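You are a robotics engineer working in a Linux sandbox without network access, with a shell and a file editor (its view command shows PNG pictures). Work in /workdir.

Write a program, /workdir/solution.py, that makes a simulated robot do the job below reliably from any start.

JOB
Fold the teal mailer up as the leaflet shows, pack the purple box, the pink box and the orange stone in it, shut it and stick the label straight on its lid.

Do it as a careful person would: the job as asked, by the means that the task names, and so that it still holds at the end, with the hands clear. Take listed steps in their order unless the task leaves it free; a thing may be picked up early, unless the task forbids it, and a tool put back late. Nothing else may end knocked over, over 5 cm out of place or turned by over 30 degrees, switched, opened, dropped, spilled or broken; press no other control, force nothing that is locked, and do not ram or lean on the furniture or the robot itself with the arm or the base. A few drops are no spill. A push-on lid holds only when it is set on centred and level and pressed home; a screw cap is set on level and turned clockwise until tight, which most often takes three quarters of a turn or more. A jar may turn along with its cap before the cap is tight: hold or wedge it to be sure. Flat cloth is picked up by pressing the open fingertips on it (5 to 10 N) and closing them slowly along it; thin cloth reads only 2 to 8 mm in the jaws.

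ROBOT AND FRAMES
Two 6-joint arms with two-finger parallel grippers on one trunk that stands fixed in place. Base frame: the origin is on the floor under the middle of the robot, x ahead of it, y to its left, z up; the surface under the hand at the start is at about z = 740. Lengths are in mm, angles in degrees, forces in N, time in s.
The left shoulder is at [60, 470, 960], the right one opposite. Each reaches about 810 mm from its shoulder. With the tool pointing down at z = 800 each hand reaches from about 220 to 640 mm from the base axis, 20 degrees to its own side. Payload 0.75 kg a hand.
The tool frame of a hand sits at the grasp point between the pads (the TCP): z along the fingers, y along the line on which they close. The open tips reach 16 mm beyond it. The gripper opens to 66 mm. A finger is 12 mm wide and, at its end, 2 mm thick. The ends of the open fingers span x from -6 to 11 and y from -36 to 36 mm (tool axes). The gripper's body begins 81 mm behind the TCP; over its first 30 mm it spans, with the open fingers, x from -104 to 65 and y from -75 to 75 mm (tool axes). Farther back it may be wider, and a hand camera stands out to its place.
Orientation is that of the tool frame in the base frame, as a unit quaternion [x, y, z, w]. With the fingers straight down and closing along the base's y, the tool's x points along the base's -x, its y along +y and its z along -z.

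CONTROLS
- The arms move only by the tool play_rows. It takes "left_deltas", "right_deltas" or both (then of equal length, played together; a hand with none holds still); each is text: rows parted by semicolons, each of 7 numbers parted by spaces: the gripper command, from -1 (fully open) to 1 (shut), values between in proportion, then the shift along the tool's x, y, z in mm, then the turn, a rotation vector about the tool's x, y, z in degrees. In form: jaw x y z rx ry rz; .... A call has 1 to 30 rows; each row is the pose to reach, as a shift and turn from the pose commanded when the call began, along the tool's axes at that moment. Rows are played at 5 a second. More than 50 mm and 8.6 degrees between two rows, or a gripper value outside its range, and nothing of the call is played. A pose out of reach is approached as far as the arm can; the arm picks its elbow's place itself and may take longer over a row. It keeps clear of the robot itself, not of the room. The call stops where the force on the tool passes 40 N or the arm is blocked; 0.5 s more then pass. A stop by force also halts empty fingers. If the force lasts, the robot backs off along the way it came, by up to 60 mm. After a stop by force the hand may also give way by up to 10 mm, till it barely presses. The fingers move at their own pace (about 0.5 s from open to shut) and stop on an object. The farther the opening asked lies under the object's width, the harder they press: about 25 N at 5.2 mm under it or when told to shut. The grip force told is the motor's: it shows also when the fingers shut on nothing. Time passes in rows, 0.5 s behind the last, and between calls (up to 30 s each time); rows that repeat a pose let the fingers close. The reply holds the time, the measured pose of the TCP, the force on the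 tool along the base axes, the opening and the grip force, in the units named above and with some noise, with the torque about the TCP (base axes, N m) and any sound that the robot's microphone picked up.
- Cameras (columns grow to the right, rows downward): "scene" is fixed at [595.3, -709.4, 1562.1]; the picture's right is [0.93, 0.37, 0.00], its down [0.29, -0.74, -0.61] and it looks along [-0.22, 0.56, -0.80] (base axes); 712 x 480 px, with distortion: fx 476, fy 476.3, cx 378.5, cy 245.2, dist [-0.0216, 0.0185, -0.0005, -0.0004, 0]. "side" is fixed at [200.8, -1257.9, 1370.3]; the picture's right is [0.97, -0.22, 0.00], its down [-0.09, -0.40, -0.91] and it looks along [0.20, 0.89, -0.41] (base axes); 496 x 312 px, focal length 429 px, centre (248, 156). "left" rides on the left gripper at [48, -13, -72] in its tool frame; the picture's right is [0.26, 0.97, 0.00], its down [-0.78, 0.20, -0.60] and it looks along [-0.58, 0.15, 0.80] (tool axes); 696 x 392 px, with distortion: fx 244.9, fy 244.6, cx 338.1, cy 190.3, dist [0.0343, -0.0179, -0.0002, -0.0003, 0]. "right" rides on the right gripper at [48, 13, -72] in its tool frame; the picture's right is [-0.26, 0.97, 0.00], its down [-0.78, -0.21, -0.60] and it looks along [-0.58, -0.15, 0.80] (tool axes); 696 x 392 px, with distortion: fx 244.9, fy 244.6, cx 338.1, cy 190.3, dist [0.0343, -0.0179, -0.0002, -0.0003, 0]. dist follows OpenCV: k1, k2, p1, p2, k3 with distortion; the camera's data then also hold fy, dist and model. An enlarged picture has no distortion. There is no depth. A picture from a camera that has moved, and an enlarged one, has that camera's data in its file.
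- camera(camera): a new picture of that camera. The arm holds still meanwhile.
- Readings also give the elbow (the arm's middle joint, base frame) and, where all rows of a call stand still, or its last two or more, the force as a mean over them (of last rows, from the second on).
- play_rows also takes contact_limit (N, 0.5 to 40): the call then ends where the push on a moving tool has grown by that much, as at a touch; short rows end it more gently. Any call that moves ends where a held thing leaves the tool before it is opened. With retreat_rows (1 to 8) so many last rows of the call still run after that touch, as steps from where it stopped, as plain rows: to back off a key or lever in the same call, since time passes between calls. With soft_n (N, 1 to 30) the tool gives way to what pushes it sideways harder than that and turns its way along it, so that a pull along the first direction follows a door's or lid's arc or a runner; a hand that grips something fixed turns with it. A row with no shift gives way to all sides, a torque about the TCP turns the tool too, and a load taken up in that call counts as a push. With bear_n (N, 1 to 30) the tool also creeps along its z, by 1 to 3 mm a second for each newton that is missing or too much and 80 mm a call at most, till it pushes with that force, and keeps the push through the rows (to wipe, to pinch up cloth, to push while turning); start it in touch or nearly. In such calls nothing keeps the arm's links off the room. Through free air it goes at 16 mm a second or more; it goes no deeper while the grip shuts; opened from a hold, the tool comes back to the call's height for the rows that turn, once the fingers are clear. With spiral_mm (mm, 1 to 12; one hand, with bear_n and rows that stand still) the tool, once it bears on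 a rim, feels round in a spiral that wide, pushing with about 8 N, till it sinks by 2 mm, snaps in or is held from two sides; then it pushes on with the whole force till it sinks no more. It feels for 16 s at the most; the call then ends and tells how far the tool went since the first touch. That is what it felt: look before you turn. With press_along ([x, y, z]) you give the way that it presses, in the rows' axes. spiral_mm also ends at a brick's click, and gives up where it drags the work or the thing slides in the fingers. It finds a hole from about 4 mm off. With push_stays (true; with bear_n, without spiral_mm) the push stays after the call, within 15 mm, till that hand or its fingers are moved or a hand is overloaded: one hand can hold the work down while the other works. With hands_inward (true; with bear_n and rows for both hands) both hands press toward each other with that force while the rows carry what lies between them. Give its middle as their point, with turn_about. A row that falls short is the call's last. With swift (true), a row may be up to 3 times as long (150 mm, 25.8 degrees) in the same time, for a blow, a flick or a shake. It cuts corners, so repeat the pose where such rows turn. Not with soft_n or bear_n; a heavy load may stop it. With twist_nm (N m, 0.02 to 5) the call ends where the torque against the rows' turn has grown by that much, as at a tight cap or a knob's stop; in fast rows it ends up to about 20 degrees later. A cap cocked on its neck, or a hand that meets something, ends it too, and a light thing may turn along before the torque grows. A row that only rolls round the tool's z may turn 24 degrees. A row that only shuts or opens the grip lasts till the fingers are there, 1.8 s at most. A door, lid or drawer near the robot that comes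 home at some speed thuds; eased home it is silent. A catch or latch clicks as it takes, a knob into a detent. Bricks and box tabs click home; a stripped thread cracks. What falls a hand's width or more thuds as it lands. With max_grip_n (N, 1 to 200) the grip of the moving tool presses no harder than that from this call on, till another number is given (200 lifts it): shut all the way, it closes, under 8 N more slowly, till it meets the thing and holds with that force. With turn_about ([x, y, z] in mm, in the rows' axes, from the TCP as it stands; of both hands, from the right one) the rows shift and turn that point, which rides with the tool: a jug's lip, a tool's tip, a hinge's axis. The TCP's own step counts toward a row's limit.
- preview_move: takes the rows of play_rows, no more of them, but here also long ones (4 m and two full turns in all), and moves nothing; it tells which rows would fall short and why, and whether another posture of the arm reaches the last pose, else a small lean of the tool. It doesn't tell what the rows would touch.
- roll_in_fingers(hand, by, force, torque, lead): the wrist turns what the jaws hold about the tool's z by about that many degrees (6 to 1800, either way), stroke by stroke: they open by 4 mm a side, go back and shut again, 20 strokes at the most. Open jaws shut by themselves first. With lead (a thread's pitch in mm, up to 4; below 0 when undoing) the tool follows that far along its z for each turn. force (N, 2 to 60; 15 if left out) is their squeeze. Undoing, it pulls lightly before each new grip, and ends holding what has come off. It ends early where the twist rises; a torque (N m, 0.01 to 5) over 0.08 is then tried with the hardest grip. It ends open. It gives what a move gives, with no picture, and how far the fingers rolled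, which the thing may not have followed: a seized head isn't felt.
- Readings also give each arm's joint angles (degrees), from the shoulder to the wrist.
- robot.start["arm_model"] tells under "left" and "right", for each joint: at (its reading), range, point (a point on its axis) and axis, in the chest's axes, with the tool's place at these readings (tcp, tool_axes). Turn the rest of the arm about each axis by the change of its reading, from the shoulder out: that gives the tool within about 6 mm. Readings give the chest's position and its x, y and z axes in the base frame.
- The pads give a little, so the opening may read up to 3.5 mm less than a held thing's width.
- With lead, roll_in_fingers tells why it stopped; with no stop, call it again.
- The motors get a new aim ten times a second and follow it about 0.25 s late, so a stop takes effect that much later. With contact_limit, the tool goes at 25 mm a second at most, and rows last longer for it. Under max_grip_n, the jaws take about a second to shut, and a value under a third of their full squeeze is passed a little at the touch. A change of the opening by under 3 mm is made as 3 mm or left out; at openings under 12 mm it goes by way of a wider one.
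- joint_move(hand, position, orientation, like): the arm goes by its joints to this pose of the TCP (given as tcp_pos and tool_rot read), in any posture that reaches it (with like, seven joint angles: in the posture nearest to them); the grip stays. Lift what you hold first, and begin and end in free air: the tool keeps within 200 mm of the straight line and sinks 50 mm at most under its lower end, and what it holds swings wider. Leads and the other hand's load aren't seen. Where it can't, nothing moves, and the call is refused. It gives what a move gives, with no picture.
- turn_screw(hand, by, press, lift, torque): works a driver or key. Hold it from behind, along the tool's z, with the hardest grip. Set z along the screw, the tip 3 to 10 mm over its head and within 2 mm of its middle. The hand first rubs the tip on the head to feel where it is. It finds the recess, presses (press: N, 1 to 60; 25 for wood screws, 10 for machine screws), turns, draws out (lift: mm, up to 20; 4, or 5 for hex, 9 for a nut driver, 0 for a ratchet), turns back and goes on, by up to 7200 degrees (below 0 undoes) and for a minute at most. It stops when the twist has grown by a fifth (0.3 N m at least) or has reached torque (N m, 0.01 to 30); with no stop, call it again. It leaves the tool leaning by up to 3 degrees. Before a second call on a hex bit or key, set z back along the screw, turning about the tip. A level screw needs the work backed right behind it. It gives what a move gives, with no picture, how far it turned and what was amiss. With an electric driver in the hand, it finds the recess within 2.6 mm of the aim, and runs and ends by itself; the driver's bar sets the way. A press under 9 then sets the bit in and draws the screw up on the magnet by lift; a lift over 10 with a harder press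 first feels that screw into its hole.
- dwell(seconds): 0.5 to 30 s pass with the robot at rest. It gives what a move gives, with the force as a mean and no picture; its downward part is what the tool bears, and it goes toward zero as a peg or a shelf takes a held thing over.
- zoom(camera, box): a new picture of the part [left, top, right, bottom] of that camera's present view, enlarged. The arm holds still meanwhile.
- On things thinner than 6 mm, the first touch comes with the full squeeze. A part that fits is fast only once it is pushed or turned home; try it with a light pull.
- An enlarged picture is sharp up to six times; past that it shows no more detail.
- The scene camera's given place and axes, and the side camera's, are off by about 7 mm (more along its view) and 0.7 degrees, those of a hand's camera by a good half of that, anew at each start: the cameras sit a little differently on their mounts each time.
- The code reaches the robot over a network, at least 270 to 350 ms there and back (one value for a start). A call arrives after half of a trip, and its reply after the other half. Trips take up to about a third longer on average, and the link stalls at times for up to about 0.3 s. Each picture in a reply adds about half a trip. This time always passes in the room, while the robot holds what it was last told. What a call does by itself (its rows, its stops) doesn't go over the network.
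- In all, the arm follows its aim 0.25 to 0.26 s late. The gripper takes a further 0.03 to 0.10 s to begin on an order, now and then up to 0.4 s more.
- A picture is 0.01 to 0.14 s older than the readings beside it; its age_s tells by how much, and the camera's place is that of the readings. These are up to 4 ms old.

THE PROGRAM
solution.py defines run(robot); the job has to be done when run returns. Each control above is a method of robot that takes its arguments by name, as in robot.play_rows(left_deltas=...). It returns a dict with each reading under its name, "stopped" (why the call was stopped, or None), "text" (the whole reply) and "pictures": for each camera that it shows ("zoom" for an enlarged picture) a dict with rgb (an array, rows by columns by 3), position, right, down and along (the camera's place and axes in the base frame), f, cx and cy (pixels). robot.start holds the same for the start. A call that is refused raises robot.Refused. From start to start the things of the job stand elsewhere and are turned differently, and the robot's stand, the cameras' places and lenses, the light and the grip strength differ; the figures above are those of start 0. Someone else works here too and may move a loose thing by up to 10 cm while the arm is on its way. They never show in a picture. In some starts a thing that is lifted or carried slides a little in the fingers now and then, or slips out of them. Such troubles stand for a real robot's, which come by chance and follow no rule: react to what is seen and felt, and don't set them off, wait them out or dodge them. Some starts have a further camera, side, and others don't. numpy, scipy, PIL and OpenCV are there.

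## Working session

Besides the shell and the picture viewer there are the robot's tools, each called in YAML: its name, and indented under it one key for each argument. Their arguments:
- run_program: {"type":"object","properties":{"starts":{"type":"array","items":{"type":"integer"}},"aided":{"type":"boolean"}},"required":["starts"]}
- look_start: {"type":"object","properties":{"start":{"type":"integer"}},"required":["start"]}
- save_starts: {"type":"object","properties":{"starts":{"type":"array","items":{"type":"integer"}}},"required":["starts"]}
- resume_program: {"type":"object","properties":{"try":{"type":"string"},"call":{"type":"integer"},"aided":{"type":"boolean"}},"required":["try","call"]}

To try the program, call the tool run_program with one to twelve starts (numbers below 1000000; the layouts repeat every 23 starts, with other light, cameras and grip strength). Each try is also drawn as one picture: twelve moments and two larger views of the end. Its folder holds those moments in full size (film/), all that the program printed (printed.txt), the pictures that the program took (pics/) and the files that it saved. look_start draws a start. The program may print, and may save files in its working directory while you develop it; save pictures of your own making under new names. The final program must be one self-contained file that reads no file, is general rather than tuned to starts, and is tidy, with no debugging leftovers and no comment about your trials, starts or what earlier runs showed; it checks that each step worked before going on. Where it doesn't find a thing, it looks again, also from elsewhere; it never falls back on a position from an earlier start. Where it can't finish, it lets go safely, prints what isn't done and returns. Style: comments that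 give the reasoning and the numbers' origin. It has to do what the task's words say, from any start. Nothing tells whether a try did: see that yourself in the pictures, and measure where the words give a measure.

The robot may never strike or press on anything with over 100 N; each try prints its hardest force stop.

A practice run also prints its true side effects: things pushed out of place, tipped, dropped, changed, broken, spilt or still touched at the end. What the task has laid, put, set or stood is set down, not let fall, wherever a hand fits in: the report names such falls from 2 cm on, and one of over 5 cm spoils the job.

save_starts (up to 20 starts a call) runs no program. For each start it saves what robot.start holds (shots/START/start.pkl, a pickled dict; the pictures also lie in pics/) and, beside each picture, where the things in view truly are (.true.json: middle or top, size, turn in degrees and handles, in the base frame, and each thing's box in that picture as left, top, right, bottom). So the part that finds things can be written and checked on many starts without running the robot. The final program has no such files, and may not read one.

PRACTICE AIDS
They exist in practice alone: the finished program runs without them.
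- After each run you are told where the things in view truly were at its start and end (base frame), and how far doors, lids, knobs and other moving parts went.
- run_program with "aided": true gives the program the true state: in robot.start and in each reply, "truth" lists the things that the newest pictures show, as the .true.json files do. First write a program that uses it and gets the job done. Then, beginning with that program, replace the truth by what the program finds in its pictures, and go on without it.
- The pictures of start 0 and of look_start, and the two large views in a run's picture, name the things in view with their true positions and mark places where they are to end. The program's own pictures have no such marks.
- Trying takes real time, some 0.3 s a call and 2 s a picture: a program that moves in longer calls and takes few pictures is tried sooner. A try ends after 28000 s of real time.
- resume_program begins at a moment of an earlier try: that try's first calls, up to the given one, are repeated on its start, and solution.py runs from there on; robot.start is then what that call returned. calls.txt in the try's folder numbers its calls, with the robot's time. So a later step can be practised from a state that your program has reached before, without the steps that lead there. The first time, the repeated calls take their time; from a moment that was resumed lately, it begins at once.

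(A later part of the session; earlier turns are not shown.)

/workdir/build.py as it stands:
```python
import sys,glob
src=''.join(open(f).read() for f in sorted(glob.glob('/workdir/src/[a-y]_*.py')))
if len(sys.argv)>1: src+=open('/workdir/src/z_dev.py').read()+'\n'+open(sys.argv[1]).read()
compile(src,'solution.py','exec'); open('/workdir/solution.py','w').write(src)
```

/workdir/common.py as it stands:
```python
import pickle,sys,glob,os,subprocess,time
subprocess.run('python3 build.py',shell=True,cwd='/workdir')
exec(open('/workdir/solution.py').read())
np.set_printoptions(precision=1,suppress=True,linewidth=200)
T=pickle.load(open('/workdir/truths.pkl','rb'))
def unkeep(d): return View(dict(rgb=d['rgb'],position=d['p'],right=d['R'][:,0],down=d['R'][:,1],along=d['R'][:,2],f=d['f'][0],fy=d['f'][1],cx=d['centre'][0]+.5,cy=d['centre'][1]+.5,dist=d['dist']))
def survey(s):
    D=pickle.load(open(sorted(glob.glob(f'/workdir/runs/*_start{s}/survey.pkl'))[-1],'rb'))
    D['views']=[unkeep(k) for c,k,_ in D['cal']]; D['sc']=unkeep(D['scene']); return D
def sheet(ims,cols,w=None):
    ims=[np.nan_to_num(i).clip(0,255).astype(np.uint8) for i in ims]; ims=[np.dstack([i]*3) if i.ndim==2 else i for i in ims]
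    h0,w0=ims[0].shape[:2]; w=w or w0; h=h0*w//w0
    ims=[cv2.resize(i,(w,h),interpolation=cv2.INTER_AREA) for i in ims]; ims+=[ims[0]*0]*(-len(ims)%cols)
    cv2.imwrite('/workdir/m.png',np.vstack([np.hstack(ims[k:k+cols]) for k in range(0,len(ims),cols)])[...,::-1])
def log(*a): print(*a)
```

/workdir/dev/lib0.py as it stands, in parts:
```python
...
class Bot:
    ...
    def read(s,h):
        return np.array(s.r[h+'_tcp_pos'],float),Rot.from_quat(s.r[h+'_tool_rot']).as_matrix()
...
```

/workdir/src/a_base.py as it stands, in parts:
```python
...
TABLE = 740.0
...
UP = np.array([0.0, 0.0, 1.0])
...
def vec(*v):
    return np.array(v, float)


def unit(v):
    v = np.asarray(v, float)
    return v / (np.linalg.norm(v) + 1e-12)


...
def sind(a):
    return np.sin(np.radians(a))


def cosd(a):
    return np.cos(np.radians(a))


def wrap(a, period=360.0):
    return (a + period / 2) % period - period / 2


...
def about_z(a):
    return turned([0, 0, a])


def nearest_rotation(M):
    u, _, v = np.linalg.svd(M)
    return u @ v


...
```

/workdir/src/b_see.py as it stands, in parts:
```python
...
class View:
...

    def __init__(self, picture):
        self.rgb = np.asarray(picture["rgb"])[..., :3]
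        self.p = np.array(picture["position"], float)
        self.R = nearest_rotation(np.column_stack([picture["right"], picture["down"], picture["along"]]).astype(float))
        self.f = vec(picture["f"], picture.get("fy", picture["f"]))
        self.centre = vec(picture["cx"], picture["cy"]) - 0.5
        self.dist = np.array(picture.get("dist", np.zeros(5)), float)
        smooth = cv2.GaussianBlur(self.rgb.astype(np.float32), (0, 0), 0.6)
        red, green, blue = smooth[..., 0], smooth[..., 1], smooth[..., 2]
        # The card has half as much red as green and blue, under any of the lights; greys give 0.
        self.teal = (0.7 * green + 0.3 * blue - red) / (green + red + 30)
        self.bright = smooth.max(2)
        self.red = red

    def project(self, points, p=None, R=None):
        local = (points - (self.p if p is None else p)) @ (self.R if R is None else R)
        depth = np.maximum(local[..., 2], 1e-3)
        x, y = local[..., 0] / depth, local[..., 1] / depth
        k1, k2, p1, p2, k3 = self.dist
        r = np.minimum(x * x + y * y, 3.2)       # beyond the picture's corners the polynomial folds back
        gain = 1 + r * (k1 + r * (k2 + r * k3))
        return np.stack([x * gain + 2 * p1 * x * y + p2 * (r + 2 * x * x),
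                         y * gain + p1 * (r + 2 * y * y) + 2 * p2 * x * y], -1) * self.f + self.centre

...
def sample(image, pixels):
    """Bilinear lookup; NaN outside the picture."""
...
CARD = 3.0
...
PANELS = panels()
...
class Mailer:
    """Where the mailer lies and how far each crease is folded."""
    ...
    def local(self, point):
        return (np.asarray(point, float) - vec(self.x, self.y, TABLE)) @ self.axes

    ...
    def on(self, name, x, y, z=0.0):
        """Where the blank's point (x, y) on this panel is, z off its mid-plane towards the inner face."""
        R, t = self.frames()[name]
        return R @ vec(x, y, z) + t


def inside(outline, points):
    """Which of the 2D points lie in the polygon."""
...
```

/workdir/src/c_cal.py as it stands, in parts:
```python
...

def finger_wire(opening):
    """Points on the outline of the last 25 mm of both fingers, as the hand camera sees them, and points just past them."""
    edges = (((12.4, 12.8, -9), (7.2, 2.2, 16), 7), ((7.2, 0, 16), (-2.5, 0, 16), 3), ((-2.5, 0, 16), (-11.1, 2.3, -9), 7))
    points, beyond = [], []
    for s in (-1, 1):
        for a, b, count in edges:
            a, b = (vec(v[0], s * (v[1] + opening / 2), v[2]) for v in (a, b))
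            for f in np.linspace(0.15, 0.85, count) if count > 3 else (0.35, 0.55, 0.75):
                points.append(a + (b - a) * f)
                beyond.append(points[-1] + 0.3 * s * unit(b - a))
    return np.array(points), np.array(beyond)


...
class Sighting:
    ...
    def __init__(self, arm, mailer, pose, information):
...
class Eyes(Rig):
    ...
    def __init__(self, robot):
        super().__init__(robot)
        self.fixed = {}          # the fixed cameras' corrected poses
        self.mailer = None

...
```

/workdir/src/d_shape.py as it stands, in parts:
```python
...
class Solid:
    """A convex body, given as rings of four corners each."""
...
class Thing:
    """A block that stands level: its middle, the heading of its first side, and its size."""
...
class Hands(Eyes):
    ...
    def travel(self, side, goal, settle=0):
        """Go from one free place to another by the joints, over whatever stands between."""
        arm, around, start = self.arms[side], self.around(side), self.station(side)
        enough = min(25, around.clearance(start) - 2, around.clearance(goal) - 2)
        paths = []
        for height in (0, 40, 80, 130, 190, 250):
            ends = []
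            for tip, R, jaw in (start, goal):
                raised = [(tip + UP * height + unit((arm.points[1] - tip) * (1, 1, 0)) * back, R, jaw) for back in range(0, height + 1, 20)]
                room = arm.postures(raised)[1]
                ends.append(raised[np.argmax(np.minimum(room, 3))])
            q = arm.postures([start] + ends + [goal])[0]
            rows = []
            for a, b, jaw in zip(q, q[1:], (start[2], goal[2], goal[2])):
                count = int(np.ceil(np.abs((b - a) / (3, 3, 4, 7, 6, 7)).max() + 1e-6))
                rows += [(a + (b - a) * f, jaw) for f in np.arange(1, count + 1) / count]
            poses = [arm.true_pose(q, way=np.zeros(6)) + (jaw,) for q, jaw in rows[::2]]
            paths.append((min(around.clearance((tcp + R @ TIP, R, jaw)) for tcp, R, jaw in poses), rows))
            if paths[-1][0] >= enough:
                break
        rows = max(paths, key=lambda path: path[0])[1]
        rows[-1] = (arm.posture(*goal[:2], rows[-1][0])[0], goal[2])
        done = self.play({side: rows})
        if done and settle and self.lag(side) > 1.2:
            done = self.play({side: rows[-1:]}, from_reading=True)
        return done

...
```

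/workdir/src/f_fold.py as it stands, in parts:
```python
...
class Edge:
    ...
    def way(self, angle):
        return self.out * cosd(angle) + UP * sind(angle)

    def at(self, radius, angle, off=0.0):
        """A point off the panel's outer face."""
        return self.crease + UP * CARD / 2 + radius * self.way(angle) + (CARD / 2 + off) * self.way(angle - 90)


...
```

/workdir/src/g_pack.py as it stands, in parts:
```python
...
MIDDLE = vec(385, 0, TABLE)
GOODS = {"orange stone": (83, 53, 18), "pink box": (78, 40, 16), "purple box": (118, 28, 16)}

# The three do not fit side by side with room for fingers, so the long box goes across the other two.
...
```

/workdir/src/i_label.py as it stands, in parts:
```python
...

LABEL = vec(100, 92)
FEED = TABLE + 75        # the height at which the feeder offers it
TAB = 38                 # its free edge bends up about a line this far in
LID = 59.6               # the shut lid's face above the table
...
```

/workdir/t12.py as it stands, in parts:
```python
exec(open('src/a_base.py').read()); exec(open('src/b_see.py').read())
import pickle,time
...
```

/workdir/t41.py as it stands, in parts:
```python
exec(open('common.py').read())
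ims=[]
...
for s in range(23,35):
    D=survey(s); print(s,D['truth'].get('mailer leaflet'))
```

View /workdir/m.png

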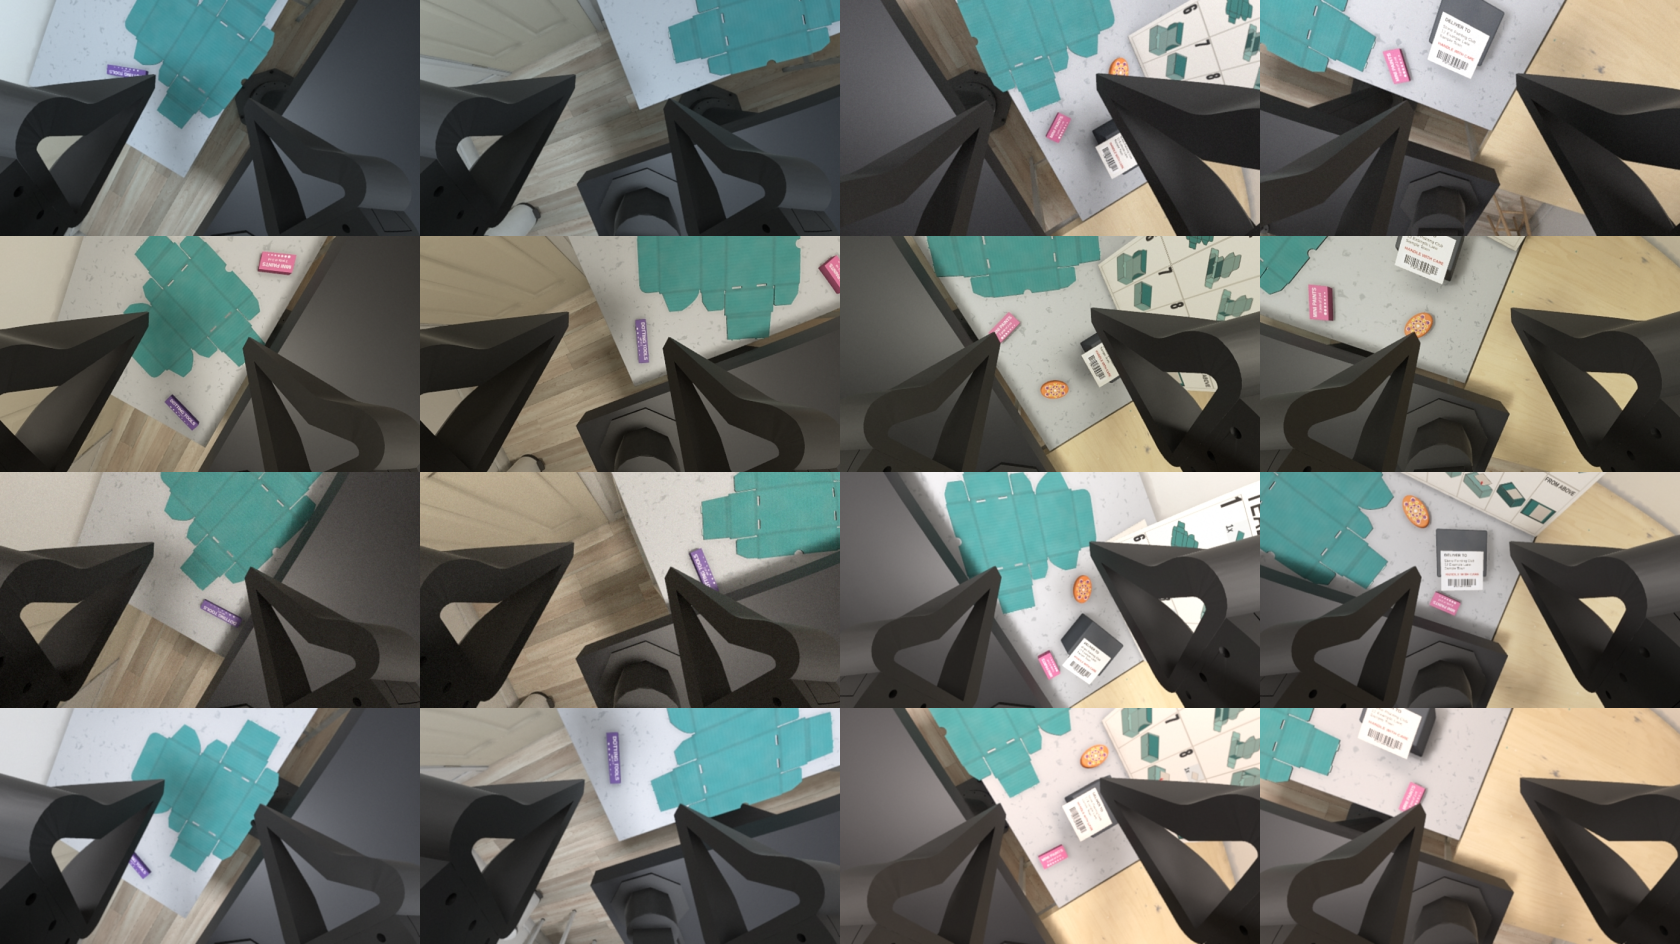

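```bash
cd /workdir && cat > t42.py <<'EOF'
exec(open('common.py').read())
ims=[]
for s in (24,28,33):
    D=survey(s); l=D['truth']['mailer leaflet']; A=about_z(l['yaw']); c=vec(*l['centre'][:2],740)
    u,w=np.meshgrid(np.arange(-240,240,1.),np.arange(320,-20,-1.))
    P=c+(np.stack([u,-96.5+w*cosd(63),w*sind(63)],-1))@A.T
    v=D['sc']; ims.append(sample(v.rgb,v.project(P)))
for s in (23,27,31):
    D=survey(s); l=D['truth']['label']; A=about_z(l['yaw']); c=vec(*l['centre'])
    u,w=np.meshgrid(np.arange(-120,120,.5),np.arange(110,-60,-.5))
    v=D['views'][18]; ims.append(sample(v.rgb,v.project(c+np.stack([u,w,0*u],-1)@A.T)))
sheet(ims,3)
# hues
for s in range(23,35):
    D=survey(s); m=Mailer(*D['mailer']); out={}
    for cam,vs in (('l',D['views'][:10]),('r',D['views'][10:]),('s',[D['sc']])):
        ring=np.array([m.at(sx*x,y,0) for sx in (1,-1) for x,y in ((180,75),(180,-75),(160,120),(120,230),(235,0),(160,170),(0,285),(100,260))])
        c=np.vstack([sample(v.rgb,v.project(ring)) for v in vs]); c=c[np.nan_to_num(c).min(1)>120]
        white=np.median(np.log(c[:,[0,2]]/c[:,1:2]),0) if len(c) else np.zeros(2)
        for n in GOODS:
            t=T[s%23][n]; pts=vec(*t['centre'])+np.random.uniform(-1,1,(200,3))*(t['size'][0]*.4,t['size'][1]*.4,0)@about_z(t['yaw']).T+(0,0,8)
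            c=np.vstack([sample(v.rgb,v.project(pts)) for v in vs]); c=c[np.isfinite(c[:,0])]+5
            h=np.log(c[:,[0,2]]/c[:,1:2])-white; k=(np.linalg.norm(h,axis=1)>0.3)&(c.max(1)>90)&(h[:,0]>0)
            if k.sum()>40: out[cam+n[:2]]=np.median(h[k],0).round(2).tolist()+[int(np.median(c[k].max(1)))]
    print(s,str(out).replace("'",""))
EOF
python3 t42.py
```

```text
23 {lor: [0.3400000035762787, -0.36000001430511475, 215], lpi: [0.4699999988079071, 0.20999999344348907, 202], lpu: [0.18000000715255737, 0.3799999952316284, 163], ror: [0.3100000023841858, -0.3700000047683716, 242], rpi: [0.5, 0.2199999988079071, 235], rpu: [0.1899999976158142, 0.36000001430511475, 176], sor: [0.3400000035762787, -0.36000001430511475, 210], spi: [0.5099999904632568, 0.23000000417232513, 182], spu: [0.25, 0.47999998927116394, 146]}
24 {lor: [0.3100000023841858, -0.2800000011920929, 207], lpi: [0.4300000071525574, 0.17000000178813934, 207], lpu: [0.2199999988079071, 0.4399999976158142, 126], ror: [0.3100000023841858, -0.3199999928474426, 218], rpi: [0.49000000953674316, 0.20999999344348907, 210], rpu: [0.20999999344348907, 0.41999998688697815, 138], sor: [0.28999999165534973, -0.25999999046325684, 221], spi: [0.4699999988079071, 0.20000000298023224, 211], spu: [0.1899999976158142, 0.38999998569488525, 145]}
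25 {lor: [0.2800000011920929, -0.25999999046325684, 228], lpi: [0.49000000953674316, 0.23999999463558197, 220], lpu: [0.20999999344348907, 0.4000000059604645, 137], ror: [0.30000001192092896, -0.3199999928474426, 223], rpi: [0.44999998807907104, 0.2199999988079071, 220], rpu: [0.1899999976158142, 0.3799999952316284, 135], sor: [0.27000001072883606, -0.28999999165534973, 209], spi: [0.4099999964237213, 0.1899999976158142, 203]}
26 {lor: [0.3400000035762787, -0.3100000023841858, 210], lpi: [0.47999998927116394, 0.20999999344348907, 207], lpu: [0.23000000417232513, 0.4699999988079071, 154], ror: [0.3199999928474426, -0.3100000023841858, 215], rpi: [0.5, 0.20999999344348907, 208], rpu: [0.1899999976158142, 0.38999998569488525, 150], sor: [0.3400000035762787, -0.33000001311302185, 241], spi: [0.4699999988079071, 0.20000000298023224, 227], spu: [0.23999999463558197, 0.49000000953674316, 160]}
27 {lor: [0.3199999928474426, -0.3100000023841858, 227], lpi: [0.4399999976158142, 0.20000000298023224, 217], lpu: [0.1899999976158142, 0.3799999952316284, 159], ror: [0.3199999928474426, -0.3199999928474426, 227], rpi: [0.4399999976158142, 0.20999999344348907, 237], rpu: [0.20999999344348907, 0.4000000059604645, 174], sor: [0.30000001192092896, -0.3100000023841858, 248], spi: [0.4699999988079071, 0.2199999988079071, 241], spu: [0.23999999463558197, 0.4699999988079071, 143]}
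28 {lor: [0.28999999165534973, -0.27000001072883606, 234], lpi: [0.4099999964237213, 0.17000000178813934, 224], lpu: [0.1899999976158142, 0.38999998569488525, 147], ror: [0.3199999928474426, -0.3100000023841858, 242], rpi: [0.5199999809265137, 0.2199999988079071, 236], rpu: [0.20999999344348907, 0.4000000059604645, 176], sor: [0.3100000023841858, -0.2800000011920929, 207], spi: [0.47999998927116394, 0.20000000298023224, 204]}
29 {lor: [0.33000001311302185, -0.3400000035762787, 228], lpi: [0.4699999988079071, 0.20000000298023224, 216], lpu: [0.23000000417232513, 0.44999998807907104, 136], ror: [0.3700000047683716, -0.3799999952316284, 230], rpi: [0.5199999809265137, 0.23000000417232513, 225], rpu: [0.2199999988079071, 0.38999998569488525, 100]}
30 {lor: [0.3199999928474426, -0.36000001430511475, 228], lpi: [0.41999998688697815, 0.1899999976158142, 217], lpu: [0.20000000298023224, 0.41999998688697815, 168], ror: [0.2800000011920929, -0.30000001192092896, 242], rpi: [0.44999998807907104, 0.2199999988079071, 236], rpu: [0.20999999344348907, 0.41999998688697815, 170], sor: [0.28999999165534973, -0.28999999165534973, 227], spu: [0.1899999976158142, 0.3700000047683716, 180]}
31 {lor: [0.3499999940395355, -0.36000001430511475, 226], lpi: [0.4000000059604645, 0.18000000715255737, 220], lpu: [0.20000000298023224, 0.4099999964237213, 173], ror: [0.2800000011920929, -0.38999998569488525, 256], rpi: [0.41999998688697815, 0.2199999988079071, 255], rpu: [0.18000000715255737, 0.3499999940395355, 128], spi: [0.4699999988079071, 0.23000000417232513, 247]}
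32 {lor: [0.30000001192092896, -0.25, 204], lpi: [0.4300000071525574, 0.1599999964237213, 201], lpu: [0.2199999988079071, 0.4300000071525574, 124], ror: [0.33000001311302185, -0.30000001192092896, 198], rpi: [0.4699999988079071, 0.1899999976158142, 190], rpu: [0.2199999988079071, 0.4300000071525574, 127], sor: [0.3499999940395355, -0.3199999928474426, 196], spu: [0.20999999344348907, 0.4000000059604645, 122]}
33 {lor: [0.3100000023841858, -0.3700000047683716, 243], lpi: [0.38999998569488525, 0.1899999976158142, 236], lpu: [0.2199999988079071, 0.4399999976158142, 163], ror: [0.3100000023841858, -0.3400000035762787, 232], rpi: [0.4300000071525574, 0.2199999988079071, 228], rpu: [0.18000000715255737, 0.36000001430511475, 189], sor: [0.28999999165534973, -0.3799999952316284, 250], spi: [0.4300000071525574, 0.2199999988079071, 248]}
34 {lor: [0.3400000035762787, -0.2800000011920929, 209], lpi: [0.4300000071525574, 0.1899999976158142, 209], lpu: [0.23000000417232513, 0.4699999988079071, 154], ror: [0.33000001311302185, -0.3199999928474426, 211], rpi: [0.5, 0.23000000417232513, 216], rpu: [0.20999999344348907, 0.4399999976158142, 130], spi: [0.44999998807907104, 0.1899999976158142, 207]}
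```

View /workdir/m.png

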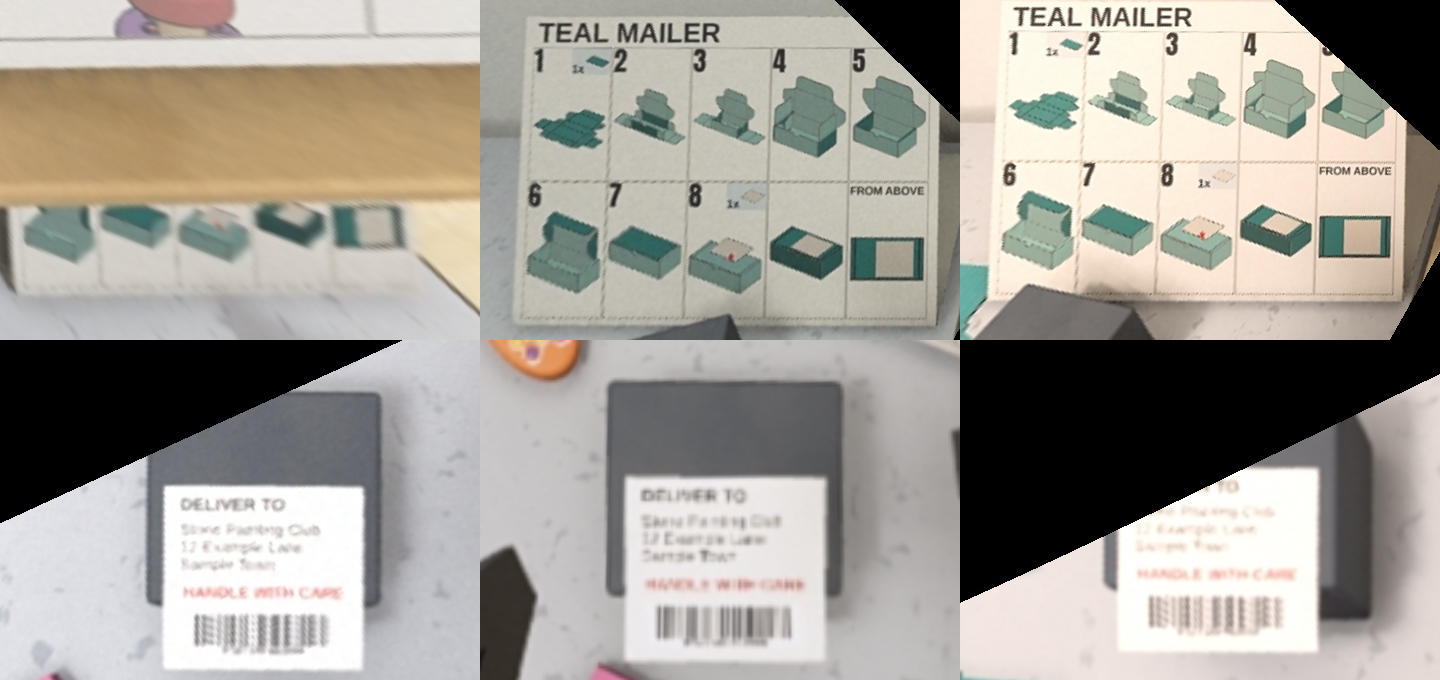

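```bash
cd /workdir && python3 - <<'EOF'
s=open('src/b_see.py').read()
old=s[s.index("    def __init__(self, picture):"):s.index("    def project(")]
new='''    def __init__(self, picture, white=1.0):
        self.rgb = np.asarray(picture["rgb"])[..., :3]
        self.p = np.array(picture["position"], float)
        self.R = nearest_rotation(np.column_stack([picture["right"], picture["down"], picture["along"]]).astype(float))
        self.f = vec(picture["f"], picture.get("fy", picture["f"]))
        self.centre = vec(picture["cx"], picture["cy"]) - 0.5
        self.dist = np.array(picture.get("dist", np.zeros(5)), float)
        self.balance(white)

    def balance(self, white):
        """Work out the colours, given how grey looks to this camera."""
        smooth = cv2.GaussianBlur((self.rgb / white).astype(np.float32), (0, 0), 0.6)
        red, green, blue = smooth[..., 0], smooth[..., 1], smooth[..., 2]
        # The card has half as much red as green and blue, under any of the lights; greys give 0.
        self.teal = (0.7 * green + 0.3 * blue - red) / (green + red + 30)
        self.hue = np.log((smooth[..., ::2] + 5) / (smooth[..., 1:2] + 5))
        self.bright = smooth.max(2)
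        self.red = red
        # The robot and the feeder are black or dark grey, and tell nothing about what is behind them.
        self.blind = (self.bright < 60) | ((self.bright < 125) & (np.abs(self.hue).max(2) < 0.18))

    def seen(self, image, points):
        """An image's values at these points of the room; NaN where they are out of view."""
        ahead = (points - self.p) @ self.R[:, 2] > 0.45 * np.linalg.norm(points - self.p, axis=-1)
        return sample(image, np.where(ahead[..., None], self.project(points), -99))

'''
s=s.replace(old,new)
open('src/b_see.py','w').write(s)

c=open('src/c_cal.py').read()
old=c[:c.index("def finger_wire")]
c=c.replace(old,"\n\n# ---------------------------------------------------------------- calibrating the arms\n\n")
open('src/c_cal.py','w').write(c)
open('src/b_things.py','w').write('''

# ---------------------------------------------------------------- finding things

GOODS = {"orange stone": (83, 53, 18), "pink box": (78, 40, 16), "purple box": (118, 28, 16)}
HUES = {"orange stone": (0.36, -0.36), "pink box": (0.46, 0.20), "purple box": (0.21, 0.42)}     # log of red and blue over green
LABEL = vec(100, 92)
FEED = TABLE + 75        # the height at which the feeder offers the label
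WHOLE_TABLE = ((150, -750), (800, 650))


def oblong(x, y0, y1=None):
    y0, y1 = (-y0, y0) if y1 is None else (y0, y1)
    return np.array([(-x, y0), (x, y0), (x, y1), (-x, y1)], float)


def oval(x, y):
    return np.array([(x * cosd(a), y * sind(a)) for a in range(0, 360, 15)])


def region(middle, radius):
    return middle[:2] - radius, middle[:2] + radius


def level_grid(area, cell, z):
    """Points of a level plane: rows run along x, columns along y."""
    return np.stack(np.meshgrid(*[np.arange(a, b, cell) for a, b in zip(*area)], [z], indexing="ij"), -1)[:, :, 0].astype(float)


def vote(values):
    """The mean of what the views say (1 for, -1 against), drawn towards 0 where few say anything."""
    values = np.nan_to_num(values)
    return values.sum(0) / ((values != 0).sum(0) + 0.2)


def match(evidence, pattern, area, yaws, cell):
    """Lay a pattern of (weight, outline) parts at every place and turn on the evidence, a function of level points.

    Returns the score, which is 1 for a perfect match, the place and the turn."""
    half = int(max(np.linalg.norm(outline, axis=1).max() for _, outline in pattern) / cell) + 1
    points = level_grid((np.subtract(area[0], half * cell), np.add(area[1], half * cell)), cell, 0)
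    image, best = evidence(points).astype(np.float32), (-np.inf, None, None)
    for yaw in yaws:
        template = np.zeros((2 * half + 1,) * 2, np.float32)
        for weight, outline in pattern:
            corners = (outline @ about_z(yaw)[:2, :2].T)[:, ::-1] / cell + half
            cv2.fillPoly(template, [np.round(16 * corners).astype(np.int32)], weight, shift=4)
        score = cv2.matchTemplate(image, template, cv2.TM_CCORR) / np.abs(template).sum()
        row, column = np.unravel_index(score.argmax(), score.shape)
        if score[row, column] > best[0]:
            best = (score[row, column], points[row + half, column + half, :2], wrap(yaw))
    return best


def match_finely(evidence, pattern, area, period):
    _, place, yaw = match(evidence, pattern, area, range(0, period, 6), 4)
    return match(evidence, pattern, region(place, 7), yaw + np.arange(-8, 8.1, 0.5), 0.7)


def find_blank(views):
    """Search every place and turn for the flat blank. Returns it and how well it matched."""
    def evidence(points):
        return vote([view.seen(np.where(view.teal > 0.13, 1.0, -1.0 * (view.red > 75)), points + UP * (TABLE + CARD)) for view in views])

    outlines = [outline for *_, outline in PANELS.values()]
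    pattern = [(-1, o + 14 * np.sign(o - o.mean(0))) for o in outlines] + [(1, o) for o in outlines]
    score, place, yaw = match(evidence, pattern, WHOLE_TABLE, range(0, 360, 4), 5)
    return Mailer(*place, yaw), score


def coloured(view, name):
    """From -1 to 1: whether each pixel has this thing's colour. Its white print is filled in."""
    hue = unit(HUES[name])
    along, across = view.hue @ hue, np.abs(view.hue @ (hue[1], -hue[0]))
    has = np.clip(along / 0.12 - 2, -1, 1) * ~view.blind
    return np.where(across < 0.36 * along + 0.02, has, -1.0 * ~view.blind)


def find_goods(views, name, area=WHOLE_TABLE, base=TABLE):
    """Where one of the goods lies, and how well it matched."""
    length, width, height = GOODS[name]
    shape, heights = (oval, (0.3, 0.7)) if "stone" in name else (oblong, (0, 1))
    images = [coloured(view, name) for view in views]

    def evidence(points):
        # A point is under the thing where both the thing's foot and its top there have its colour.
        return vote([np.minimum(*(view.seen(image, points + UP * (base + height * h)) for h in heights)) for view, image in zip(views, images)])

    pattern = [(-1, shape(length / 2 + 6, width / 2 + 6)), (1, shape(length / 2, width / 2)), (0.3, shape(length / 2 - 6, width / 2 - 6))]
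    score, place, yaw = match_finely(evidence, pattern, area, 180)
    return Thing((*place, base + height / 2), yaw, GOODS[name]), score


def find_label(views, area=WHOLE_TABLE):
    """Where the white label lies on its dark feeder, and how well it matched."""
    def evidence(points):
        # The feeder's top is dark from everywhere; what the fingers hide in one view is light in another.
        return np.nan_to_num(np.fmax.reduce([np.clip(view.seen(view.bright, points + UP * FEED) / 25 - 6.4, -1, 1) for view in views]))

    pattern = [(0.2, oblong(80, -60, 115)), (-1, oblong(58, -12, 93)), (1, oblong(*LABEL / 2)), (0, oblong(35, -36, -18))]
    score, place, yaw = match_finely(evidence, pattern, area, 360)
    return Thing((*place, FEED - 3), yaw, (*LABEL, 8)), score


def find_leaflet(views):
    """The middle of the leaflet's foot, its turn, and how well it matched: two rows of five teal drawings on a page that leans back."""
    drawings = [(u + du, w) for u in range(-162, 163, 81) for du in (-18, 0, 18) for w in (58, 72, 188, 202)]
    paper = [(u, w) for u in range(-200, 201, 20) for w in (12, 132)]
    page = np.array([(u, w * cosd(63), w * sind(63)) for u, w in drawings + paper])
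    images = [np.clip(view.teal / 0.04 - 1, -1, 1) * ~view.blind for view in views]

    def search(area, cell, yaws):
        feet, best = level_grid(area, cell, TABLE).reshape(-1, 1, 3), (-np.inf, None, None)
        for yaw in yaws:
            votes = vote([view.seen(image, feet + page @ about_z(yaw).T) for view, image in zip(views, images)])
            score = (votes[:, :len(drawings)].mean(1) - votes[:, len(drawings):].mean(1)) / 2
            best = max(best, (score.max(), feet[score.argmax(), 0], yaw), key=lambda b: b[0])
        return best

    _, foot, yaw = search(((400, -600), (800, 400)), 16, (-100, -90, -80))
    score, foot, yaw = search(region(foot, 24), 4, yaw + np.arange(-6, 7, 2))
    return foot, yaw, score


def find_table(views, mailer):
    """The corners of the table's top within reach: the light grey oblong, square to the robot, that the blank lies on."""
    points = level_grid(((100, -900), (650, 900)), 4, TABLE)
    grey = vote([view.seen(np.where((np.abs(view.hue).max(2) < 0.07) | (view.teal > 0.13), 1.0, -1.0) * ~view.blind, points) for view in views]) - 0.2
    # The blank may hang over the edge, so it counts neither way.
    for _, _, _, outline in PANELS.values():
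        grey[inside(outline, mailer.local(points.reshape(-1, 3))[:, :2]).reshape(grey.shape)] = 0
    middle = int((mailer.y + 900) / 4)
    front = np.cumsum(grey[:80, middle - 75:middle + 75].sum(1)).argmin()
    across = np.cumsum(grey[front:front + 70].sum(0))
    return vec(points[front, 0, 0] + 2, points[0, across[:middle].argmin(), 1]), vec(800, points[0, middle + across[middle:].argmax(), 1])


def grey_of(views, mailer):
    """How a camera shows the grey table beside the flat blank."""
    spots = np.array([mailer.at(s * x, y, 0) for s in (1, -1) for x, y in ((180, 75), (180, -75), (160, 120), (160, 170), (120, 230), (100, 260), (235, 0))])
    colours = np.vstack([view.seen(view.rgb, spots) for view in views])
    colours = colours[(np.nan_to_num(colours).min(1) > 120) & (colours.max(1) < 250)]
    return np.median(colours / colours.mean(1, keepdims=True), 0) if len(colours) > 3 else 1.0
''')
g=open('src/g_pack.py').read()
g=g.replace('GOODS = {"orange stone": (83, 53, 18), "pink box": (78, 40, 16), "purple box": (118, 28, 16)}\n','')
open('src/g_pack.py','w').write(g)
i=open('src/i_label.py').read()
i=i.replace('LABEL = vec(100, 92)\nFEED = TABLE + 75        # the height at which the feeder offers it\n','')
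open('src/i_label.py','w').write(i)
EOF
cat > t43.py <<'EOF'
exec(open('common.py').read())
for s in range(23,35):
    D=survey(s); m=Mailer(*D['mailer']); V=D['views']; t0=time.time()
    tm=D['truth']['teal mailer']; M=Mailer(*tm['centre'][:2],tm['yaw'])
    for vs in (V[:10],V[10:]):
        w=grey_of(vs,m)
        for v in vs: v.balance(w)
    b,sc=find_blank([D['sc']]); line=f"{s} blank {sc:.2f} {b.x-M.x:.0f},{b.y-M.y:.0f}"
    for n in list(GOODS)+['label']:
        th,sc=find_label(V) if n=='label' else find_goods(V,n)
        t=T[s%23][n]; e=m.local(th.middle)-M.local(t['centre'])
        line+=f" | {n[:4]} {sc:.2f} {e[0]:.0f},{e[1]:.0f},{wrap(th.yaw-m.yaw+M.yaw-t['yaw']-90*(n=='orange stone'),360 if n=='label' else 180):.0f}"
    t1=time.time()
    f,yaw,sc=find_leaflet(V); t=D['truth'].get('mailer leaflet')
    line+=f" | leaf {sc:.2f} {f[:2].round()} {yaw}"+(f" e {f[:2]+about_z(yaw)[:2,1]*96-t['centre'][:2]}" if t else '')
    t2=time.time()
    a,b=find_table(V,m); print(line,'| table',a,b[1],f'{t1-t0:.1f} {t2-t1:.1f}')
EOF
python3 t43.py
```

```text
23 blank 0.31 -11,6 | oran 0.45 -5,-1,-1 | pink 0.64 4,2,-0 | purp 0.56 -4,1,-0 | labe 0.73 1,2,-0 | leaf 0.66 [ 656. -324.] -88 e [ -0.1 -10.6] | table [ 282. -556.] 396.0 2.2 0.8
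24 blank 0.70 9,5 | oran 0.47 3,1,-2 | pink 0.57 7,-0,1 | purp 0.45 -3,-1,1 | labe 0.76 154,-376,-176 | leaf 0.62 [ 628. -244.] -88 e [9.9 2.4] | table [ 234. -500.] 896.0 2.1 0.8
25 blank 0.29 -9,-14 | oran 0.45 2,-1,-1 | pink 0.70 2,-1,0 | purp 0.55 -1,1,-1 | labe 0.84 3,-0,1 | leaf 0.63 [ 588. -268.] -88 e [16.9 12.4] | table [ 190. -492.] 456.0 2.1 0.8
26 blank 0.32 -26,0 | oran 0.46 -2,-3,-5 | pink 0.72 5,1,0 | purp 0.43 -4,3,-2 | labe 0.76 258,-269,-171 | leaf 0.64 [ 680. -304.] -90 | table [ 282. -552.] 896.0 2.1 0.8
27 blank 0.57 -6,12 | oran 0.44 -1,-2,-2 | pink 0.55 3,-1,0 | purp 0.39 -4,-1,0 | labe 0.91 0,-1,1 | leaf 0.61 [ 508. -384.] -88 e [2.9 2.4] | table [ 186. -600.] 360.0 2.1 0.8
28 blank 0.23 -4,-9 | oran 0.55 -4,1,-3 | pink 0.66 -5,-0,-0 | purp 0.49 5,1,-0 | labe 0.88 -5,1,0 | leaf 0.62 [ 580. -364.] -88 e [9.9 3.4] | table [ 190. -600.] 348.0 2.2 0.9
29 blank 0.77 -9,9 | oran 0.44 2,-1,3 | pink 0.61 1,-1,-0 | purp 0.47 -1,3,0 | labe 0.83 2,0,2 | leaf 0.62 [ 636. -188.] -88 | table [ 290. -448.] 896.0 2.2 0.8
30 blank 0.67 2,-3 | oran 0.49 0,-0,2 | pink 0.58 1,1,1 | purp 0.49 -4,2,2 | labe 0.77 341,-79,-169 | leaf 0.68 [ 572. -260.] -90 e [15.  1.] | table [ 190. -500.] 452.0 2.1 0.8
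31 blank 0.52 2,-8 | oran 0.41 2,-3,-2 | pink 0.51 4,-1,-1 | purp 0.42 -4,3,2 | labe 0.77 362,-190,172 | leaf 0.66 [ 620. -232.] -86 | table [ 238. -456.] 896.0 2.1 0.8
32 blank 0.72 18,4 | oran 0.46 -3,3,-5 | pink 0.65 -5,2,0 | purp 0.45 2,1,-0 | labe 0.85 -2,2,3 | leaf 0.58 [ 608. -268.] -86 | table [ 234. -496.] 452.0 2.1 0.8
33 blank 0.43 16,15 | oran 0.40 1,1,-1 | pink 0.65 5,1,0 | purp 0.52 -3,-1,1 | labe 0.79 2,4,3 | leaf 0.64 [ 576. -380.] -90 e [ 5. -3.] | table [ 178. -600.] 368.0 2.0 0.8
34 blank 0.54 14,25 | oran 0.51 -3,-3,1 | pink 0.65 -6,-0,-0 | purp 0.55 3,2,1 | labe 0.84 -2,-4,1 | leaf 0.63 [ 676. -292.] -88 | table [ 286. -504.] 896.0 2.0 0.8
```

```bash
cd /workdir && python3 - <<'EOF'
s=open('src/b_things.py').read()
s=s.replace("""        return np.nan_to_num(np.fmax.reduce([np.clip(view.seen(view.bright, points + UP * FEED) / 25 - 6.4, -1, 1) for view in views]))
""","""        light = np.array([np.clip(view.seen(view.bright, points + UP * FEED) / 25 - 6.4, -1, 1) for view in views])
        return np.nan_to_num(np.fmax.reduce(light)) * np.minimum(1, np.isfinite(light).sum(0) / min(4, len(views)))
""")
s=s.replace("""    across = np.cumsum(grey[front:front + 70].sum(0))
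    return vec(points[front, 0, 0] + 2, points[0, across[:middle].argmin(), 1]), vec(800, points[0, middle + across[middle:].argmax(), 1])
""","""    ends = []
    for s in (-1, 1):
        gain = np.cumsum(grey[front:front + 70].mean(0)[middle::s])
        over = np.r_[np.flatnonzero(gain < np.maximum.accumulate(gain) - 8), len(gain)][0]
        ends.append(mailer.y + s * 4 * gain[:over].argmax())
    return vec(points[front, 0, 0] + 2, ends[0]), vec(800, ends[1])
""")
s=s.replace('''    """The middle of the leaflet's foot, its turn, and how well it matched: two rows of five teal drawings on a page that leans back."""''','''    """The leaflet on its stand, and how well it matched: two rows of five teal drawings on a page that leans back."""''')
s=s.replace("""    return foot, yaw, score
""","""    leaflet = Thing(foot + about_z(yaw) @ vec(0, 88, 132), yaw, (426, 200, 265))
    leaflet.solid = Solid([[foot + leaflet.axes @ vec(*corner, z) for corner in oblong(213, y, 188)] for y, z in ((-12, 0), (122, 268))])
    return leaflet, score
""")
open('src/b_things.py','w').write(s)
t=open('t43.py').read()
t=t.replace("f,yaw,sc=find_leaflet(V); t","lf,sc=find_leaflet(V); f,yaw=lf.middle,lf.yaw; t").replace("f[:2]+about_z(yaw)[:2,1]*96-t","f[:2]-t")
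t=t.replace("    t1=time.time()\n","""        if n!='label':
            for k in (7,8,17,18):
                th,sc=find_goods([V[k]],n,region(vec(*t['centre']),120)); e=m.local(th.middle)-M.local(t['centre'])
                if sc>0.2: line+=f" ({sc:.2f} {e[0]:.0f},{e[1]:.0f})"
    t1=time.time()
""")
t+="    keepall[s%23]=(lf.middle,lf.yaw,a,b)\npickle.dump(keepall,open('rooms.pkl','wb'))\n"
open('t43.py','w').write("keepall={}\n"+t)
EOF
python3 t43.py
```

```text
23 blank 0.31 -11,6 | oran 0.45 -5,-1,-1 (0.27 -3,1) | pink 0.64 4,2,-0 (0.69 2,3) (0.58 3,-1) | purp 0.56 -4,1,-0 (0.42 -4,2) | labe 0.73 1,2,-0 | leaf 0.66 [ 744. -321.] -88 e [ -8.1 -10.9] | table [ 282.  -551.2] 396.7524027754679 2.8 0.8
24 blank 0.70 9,5 | oran 0.47 3,1,-2 (0.59 4,0) (0.51 2,-0) | pink 0.57 7,-0,1 (0.69 6,-0) (0.66 4,-1) | purp 0.45 -3,-1,1 (0.32 -0,-14) (0.39 -1,-2) | labe 0.75 -146,-118,-160 | leaf 0.62 [ 716. -241.] -88 e [1.9 2.1] | table [ 234.  -495.7] 896.2580942444838 2.7 0.8
25 blank 0.29 -9,-14 | oran 0.45 2,-1,-1 (0.54 2,-2) (0.50 4,-1) | pink 0.70 2,-1,0 (0.67 -1,-0) (0.33 -2,-2) (0.59 3,-1) (0.63 3,-2) | purp 0.55 -1,1,-1 (0.52 -1,0) (0.56 -2,0) | labe 0.84 3,-0,1 | leaf 0.63 [ 676. -265.] -88 e [ 8.9 12.1] | table [ 190.  -485.7] 458.33343331407366 2.7 0.8
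26 blank 0.32 -26,0 | oran 0.46 -2,-3,-5 (0.32 1,2) | pink 0.72 5,1,0 (0.53 4,1) (0.68 4,0) | purp 0.43 -4,3,-2 (0.24 -4,2) (0.44 -7,1) | labe 0.73 136,-263,-171 | leaf 0.64 [ 768. -304.] -90 | table [ 282.  -545.5] 898.5183535010398 2.6 0.8
27 blank 0.57 -6,12 | oran 0.44 -1,-2,-2 (0.59 0,-0) (0.52 2,-2) | pink 0.55 3,-1,0 (0.60 1,-0) (0.57 2,-3) | purp 0.39 -4,-1,0 (0.41 -5,-1) (0.37 -4,-2) | labe 0.91 0,-1,1 | leaf 0.61 [ 596. -381.] -88 e [-5.1  2.1] | table [ 186.  -595.2] 360.7606694211294 2.7 0.9
28 blank 0.23 -4,-9 | oran 0.55 -4,1,-3 (0.57 -3,-0) (0.57 -4,2) | pink 0.66 -5,-0,-0 (0.67 -4,-1) (0.68 -5,1) | purp 0.49 5,1,-0 (0.41 5,-0) (0.44 8,2) | labe 0.88 -5,1,0 | leaf 0.62 [ 668. -361.] -88 e [1.9 3.1] | table [ 190.  -595.8] 348.23096025452065 2.7 0.8
29 blank 0.77 -9,9 | oran 0.44 2,-1,3 (0.55 3,-2) | pink 0.61 1,-1,-0 (0.26 -4,-4) (0.67 2,-3) (0.64 -1,0) | purp 0.47 -1,3,0 (0.50 -2,2) (0.39 -3,4) | labe 0.83 2,0,2 | leaf 0.62 [ 724. -185.] -88 | table [ 290.  -441.5] 502.4515259852261 2.7 0.8
30 blank 0.67 2,-3 | oran 0.49 0,-0,2 (0.56 1,1) (0.49 1,-0) | pink 0.58 1,1,1 (0.66 1,1) (0.63 1,-0) | purp 0.49 -4,2,2 (0.52 -4,2) (0.53 -5,1) | labe 0.77 341,-79,-169 | leaf 0.68 [ 660. -260.] -90 e [7. 1.] | table [ 190.  -495.7] 452.3143967417295 2.6 0.8
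31 blank 0.52 2,-8 | oran 0.41 2,-3,-2 (0.42 4,-2) | pink 0.51 4,-1,-1 (0.62 3,-2) (0.45 4,-3) | purp 0.42 -4,3,2 (0.30 -4,4) (0.55 -6,3) | labe 0.77 -780,-206,-172 | leaf 0.66 [ 708. -226.] -86 | table [ 238.  -450.2] 897.802711696123 2.7 0.8
32 blank 0.72 18,4 | oran 0.46 -3,3,-5 (0.63 -5,3) (0.51 -4,5) | pink 0.65 -5,2,0 (0.70 -4,3) (0.65 -4,4) | purp 0.45 2,1,-0 (0.38 -2,-0) (0.30 2,1) | labe 0.85 -2,2,3 | leaf 0.58 [ 696. -262.] -86 | table [ 234.  -488.5] 455.5409676891939 2.7 0.8
33 blank 0.43 16,15 | oran 0.40 1,1,-1 (0.47 3,3) (0.50 3,1) | pink 0.65 5,1,0 (0.65 5,3) (0.65 4,1) | purp 0.52 -3,-1,1 (0.55 -1,-0) (0.50 -3,-2) | labe 0.79 2,4,3 | leaf 0.64 [ 664. -380.] -90 e [-3. -3.] | table [ 178.  -594.4] 369.60329404184176 2.8 0.9
34 blank 0.54 14,25 | oran 0.51 -3,-3,1 (0.49 -6,-4) (0.58 -4,-1) | pink 0.65 -6,-0,-0 (0.70 -5,-1) (0.67 -4,-0) | purp 0.55 3,2,1 (0.54 2,1) (0.51 2,4) | labe 0.84 -2,-4,1 | leaf 0.63 [ 764. -289.] -88 | table [ 286.  -499.2] 896.792526796818 2.8 0.9
```

```bash
cd /workdir && cat > t44.py <<'EOF'
exec(open('common.py').read())
ims=[]
for s in (24,26,31):
    D=survey(s); m=Mailer(*D['mailer']); V=D['views']
    for vs in (V[:10],V[10:]):
        w=grey_of(vs,m)
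        for v in vs: v.balance(w)
    P=level_grid(((100,-900),(800,900)),4,0)
    light = np.array([np.clip(view.seen(view.bright, P + UP * FEED) / 25 - 6.4, -1, 1) for view in V])
    ims.append(127+127*np.nan_to_num(np.fmax.reduce(light)) * np.minimum(1, np.isfinite(light).sum(0) / 4))
    ims.append(127+127*vote([view.seen(np.where((np.abs(view.hue).max(2) < 0.07) | (view.teal > 0.13), 1.0, -1.0) * ~view.blind, P+UP*TABLE) for view in V]))
    ims.append(np.nanmedian([v.seen(np.where(v.blind[...,None],np.nan,v.rgb),P+UP*TABLE) for v in V],0))
sheet([i[::-1,::-1] for i in ims],3)
EOF
python3 t44.py 2>/dev/null
```

```text
(no output)
```

View /workdir/m.png

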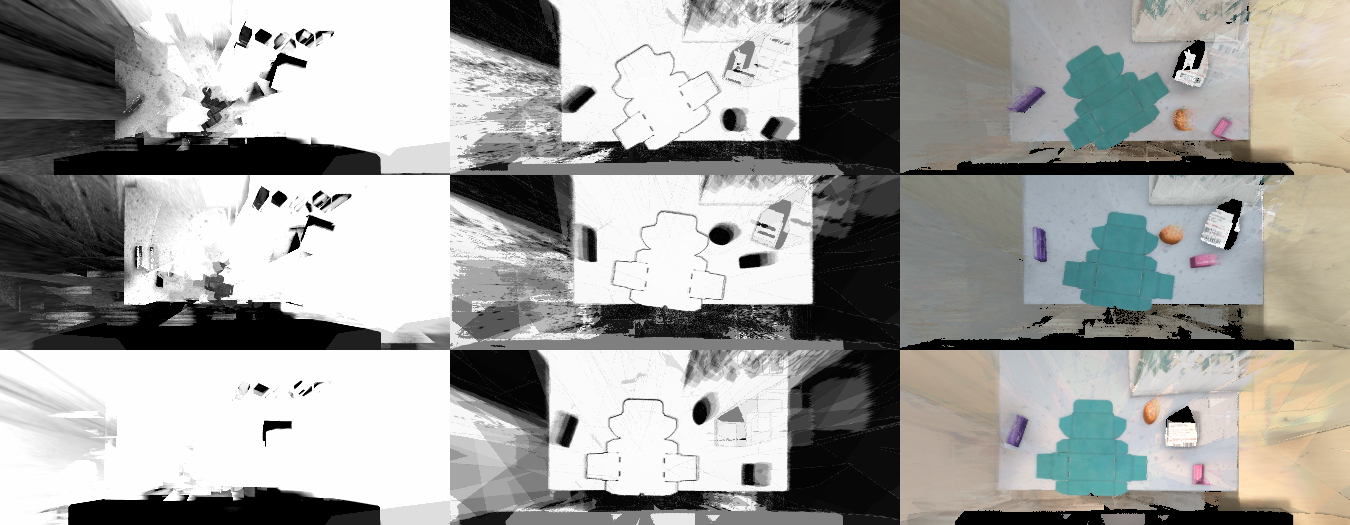

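```bash
cd /workdir && python3 - <<'EOF'
s=open('src/b_things.py').read()
old=s[s.index("        # The feeder's top is dark from everywhere"):s.index("    pattern = [(0.2, oblong(80")]
s=s.replace(old,"""        # The fingers darken a part of each picture, so where there are many, half of them are enough to call a point light.
        light = vote([np.clip(view.seen(view.bright, points + UP * FEED) / 30 - 5.3, -1, 1) for view in views])
        return np.minimum(1, 2 * light + 1) if len(views) > 3 else light

""")
s=s.replace("(0, oblong(35, -36, -18))]","(-0.1, oblong(35, -36, -18))]").replace("(0.2, oblong(80, -60, 115))","(0.4, oblong(80, -60, 115))")
s=s.replace("for view in views]) - 0.2\n","for view in views]) - 0.55\n").replace("np.maximum.accumulate(gain) - 8)","np.maximum.accumulate(gain) - 6)")
open('src/b_things.py','w').write(s)
t=open('t43.py').read()
t=t.replace("if n!='label':\n            for k in (7,8,17,18):\n                th,sc=find_goods([V[k]],n,region(vec(*t['centre']),120))","if n=='label':\n            for k in (17,18):\n                th,sc=find_label([V[k]],region(vec(*t['centre']),120))").replace("list(GOODS)+['label']","['label']")
open('t43.py','w').write(t)
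EOF
python3 t43.py
```

```text
23 blank 0.31 -11,6 | labe 0.75 2,6,2 (0.51 110,8) (0.67 2,-0) | leaf 0.66 [ 744. -321.] -88 e [ -8.1 -10.9] | table [ 282.  -551.2] 392.7524027754679 1.6 0.9
24 blank 0.70 9,5 | labe 0.61 166,-385,-178 (0.47 95,-92) (0.49 87,-105) | leaf 0.62 [ 716. -241.] -88 e [1.9 2.1] | table [ 234.  -495.7] 352.2580942444838 1.4 0.8
25 blank 0.29 -9,-14 | labe 0.70 5,-2,1 (0.46 -118,79) (0.46 6,-4) | leaf 0.63 [ 676. -265.] -88 e [ 8.9 12.1] | table [ 194.  -481.7] 370.33343331407366 1.4 0.8
26 blank 0.32 -26,0 | labe 0.61 265,-269,-175 (0.36 141,-106) (0.41 75,-116) | leaf 0.64 [ 768. -304.] -90 | table [ 282.  -545.5] 310.5183535010397 1.3 0.8
27 blank 0.57 -6,12 | labe 0.84 1,0,0 (0.68 0,1) (0.72 2,-2) | leaf 0.61 [ 596. -381.] -88 e [-5.1  2.1] | table [ 298.  -591.2] 348.7606694211294 1.3 0.7
28 blank 0.23 -4,-9 | labe 0.78 -3,-1,1 (0.54 -37,-105) (0.63 -5,-0) | leaf 0.62 [ 668. -361.] -88 e [1.9 3.1] | table [ 190.  -591.8] 296.23096025452065 1.3 0.7
29 blank 0.77 -9,9 | labe 0.70 4,-1,-0 (0.48 98,-67) (0.57 18,-108) | leaf 0.62 [ 724. -185.] -88 | table [290.  -69.5] 430.4515259852261 1.3 0.7
30 blank 0.67 2,-3 | labe 0.69 2,5,1 (0.57 1,-1) (0.62 2,-0) | leaf 0.68 [ 660. -260.] -90 e [7. 1.] | table [ 190.  -491.7] 452.3143967417295 1.3 0.8
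31 blank 0.52 2,-8 | labe 0.75 4,3,3 (0.64 3,-1) (0.53 52,-120) | leaf 0.66 [ 708. -226.] -86 | table [ 238.  -446.2] 501.80271169612297 1.3 0.7
32 blank 0.72 18,4 | labe 0.72 -3,3,-0 (0.48 -118,-50) (0.57 -4,7) | leaf 0.58 [ 696. -262.] -86 | table [ 234.  -484.5] 451.5409676891939 1.4 0.8
33 blank 0.43 16,15 | labe 0.73 2,3,1 (0.48 117,-19) (0.53 2,1) | leaf 0.64 [ 664. -380.] -90 e [-3. -3.] | table [ 182.  -594.4] 349.60329404184176 1.4 0.8
34 blank 0.54 14,25 | labe 0.64 -4,-4,2 (0.47 63,99) (0.40 -74,129) | leaf 0.63 [ 764. -289.] -88 | table [ 286.  -495.2] 448.79252679681804 1.4 0.8
```

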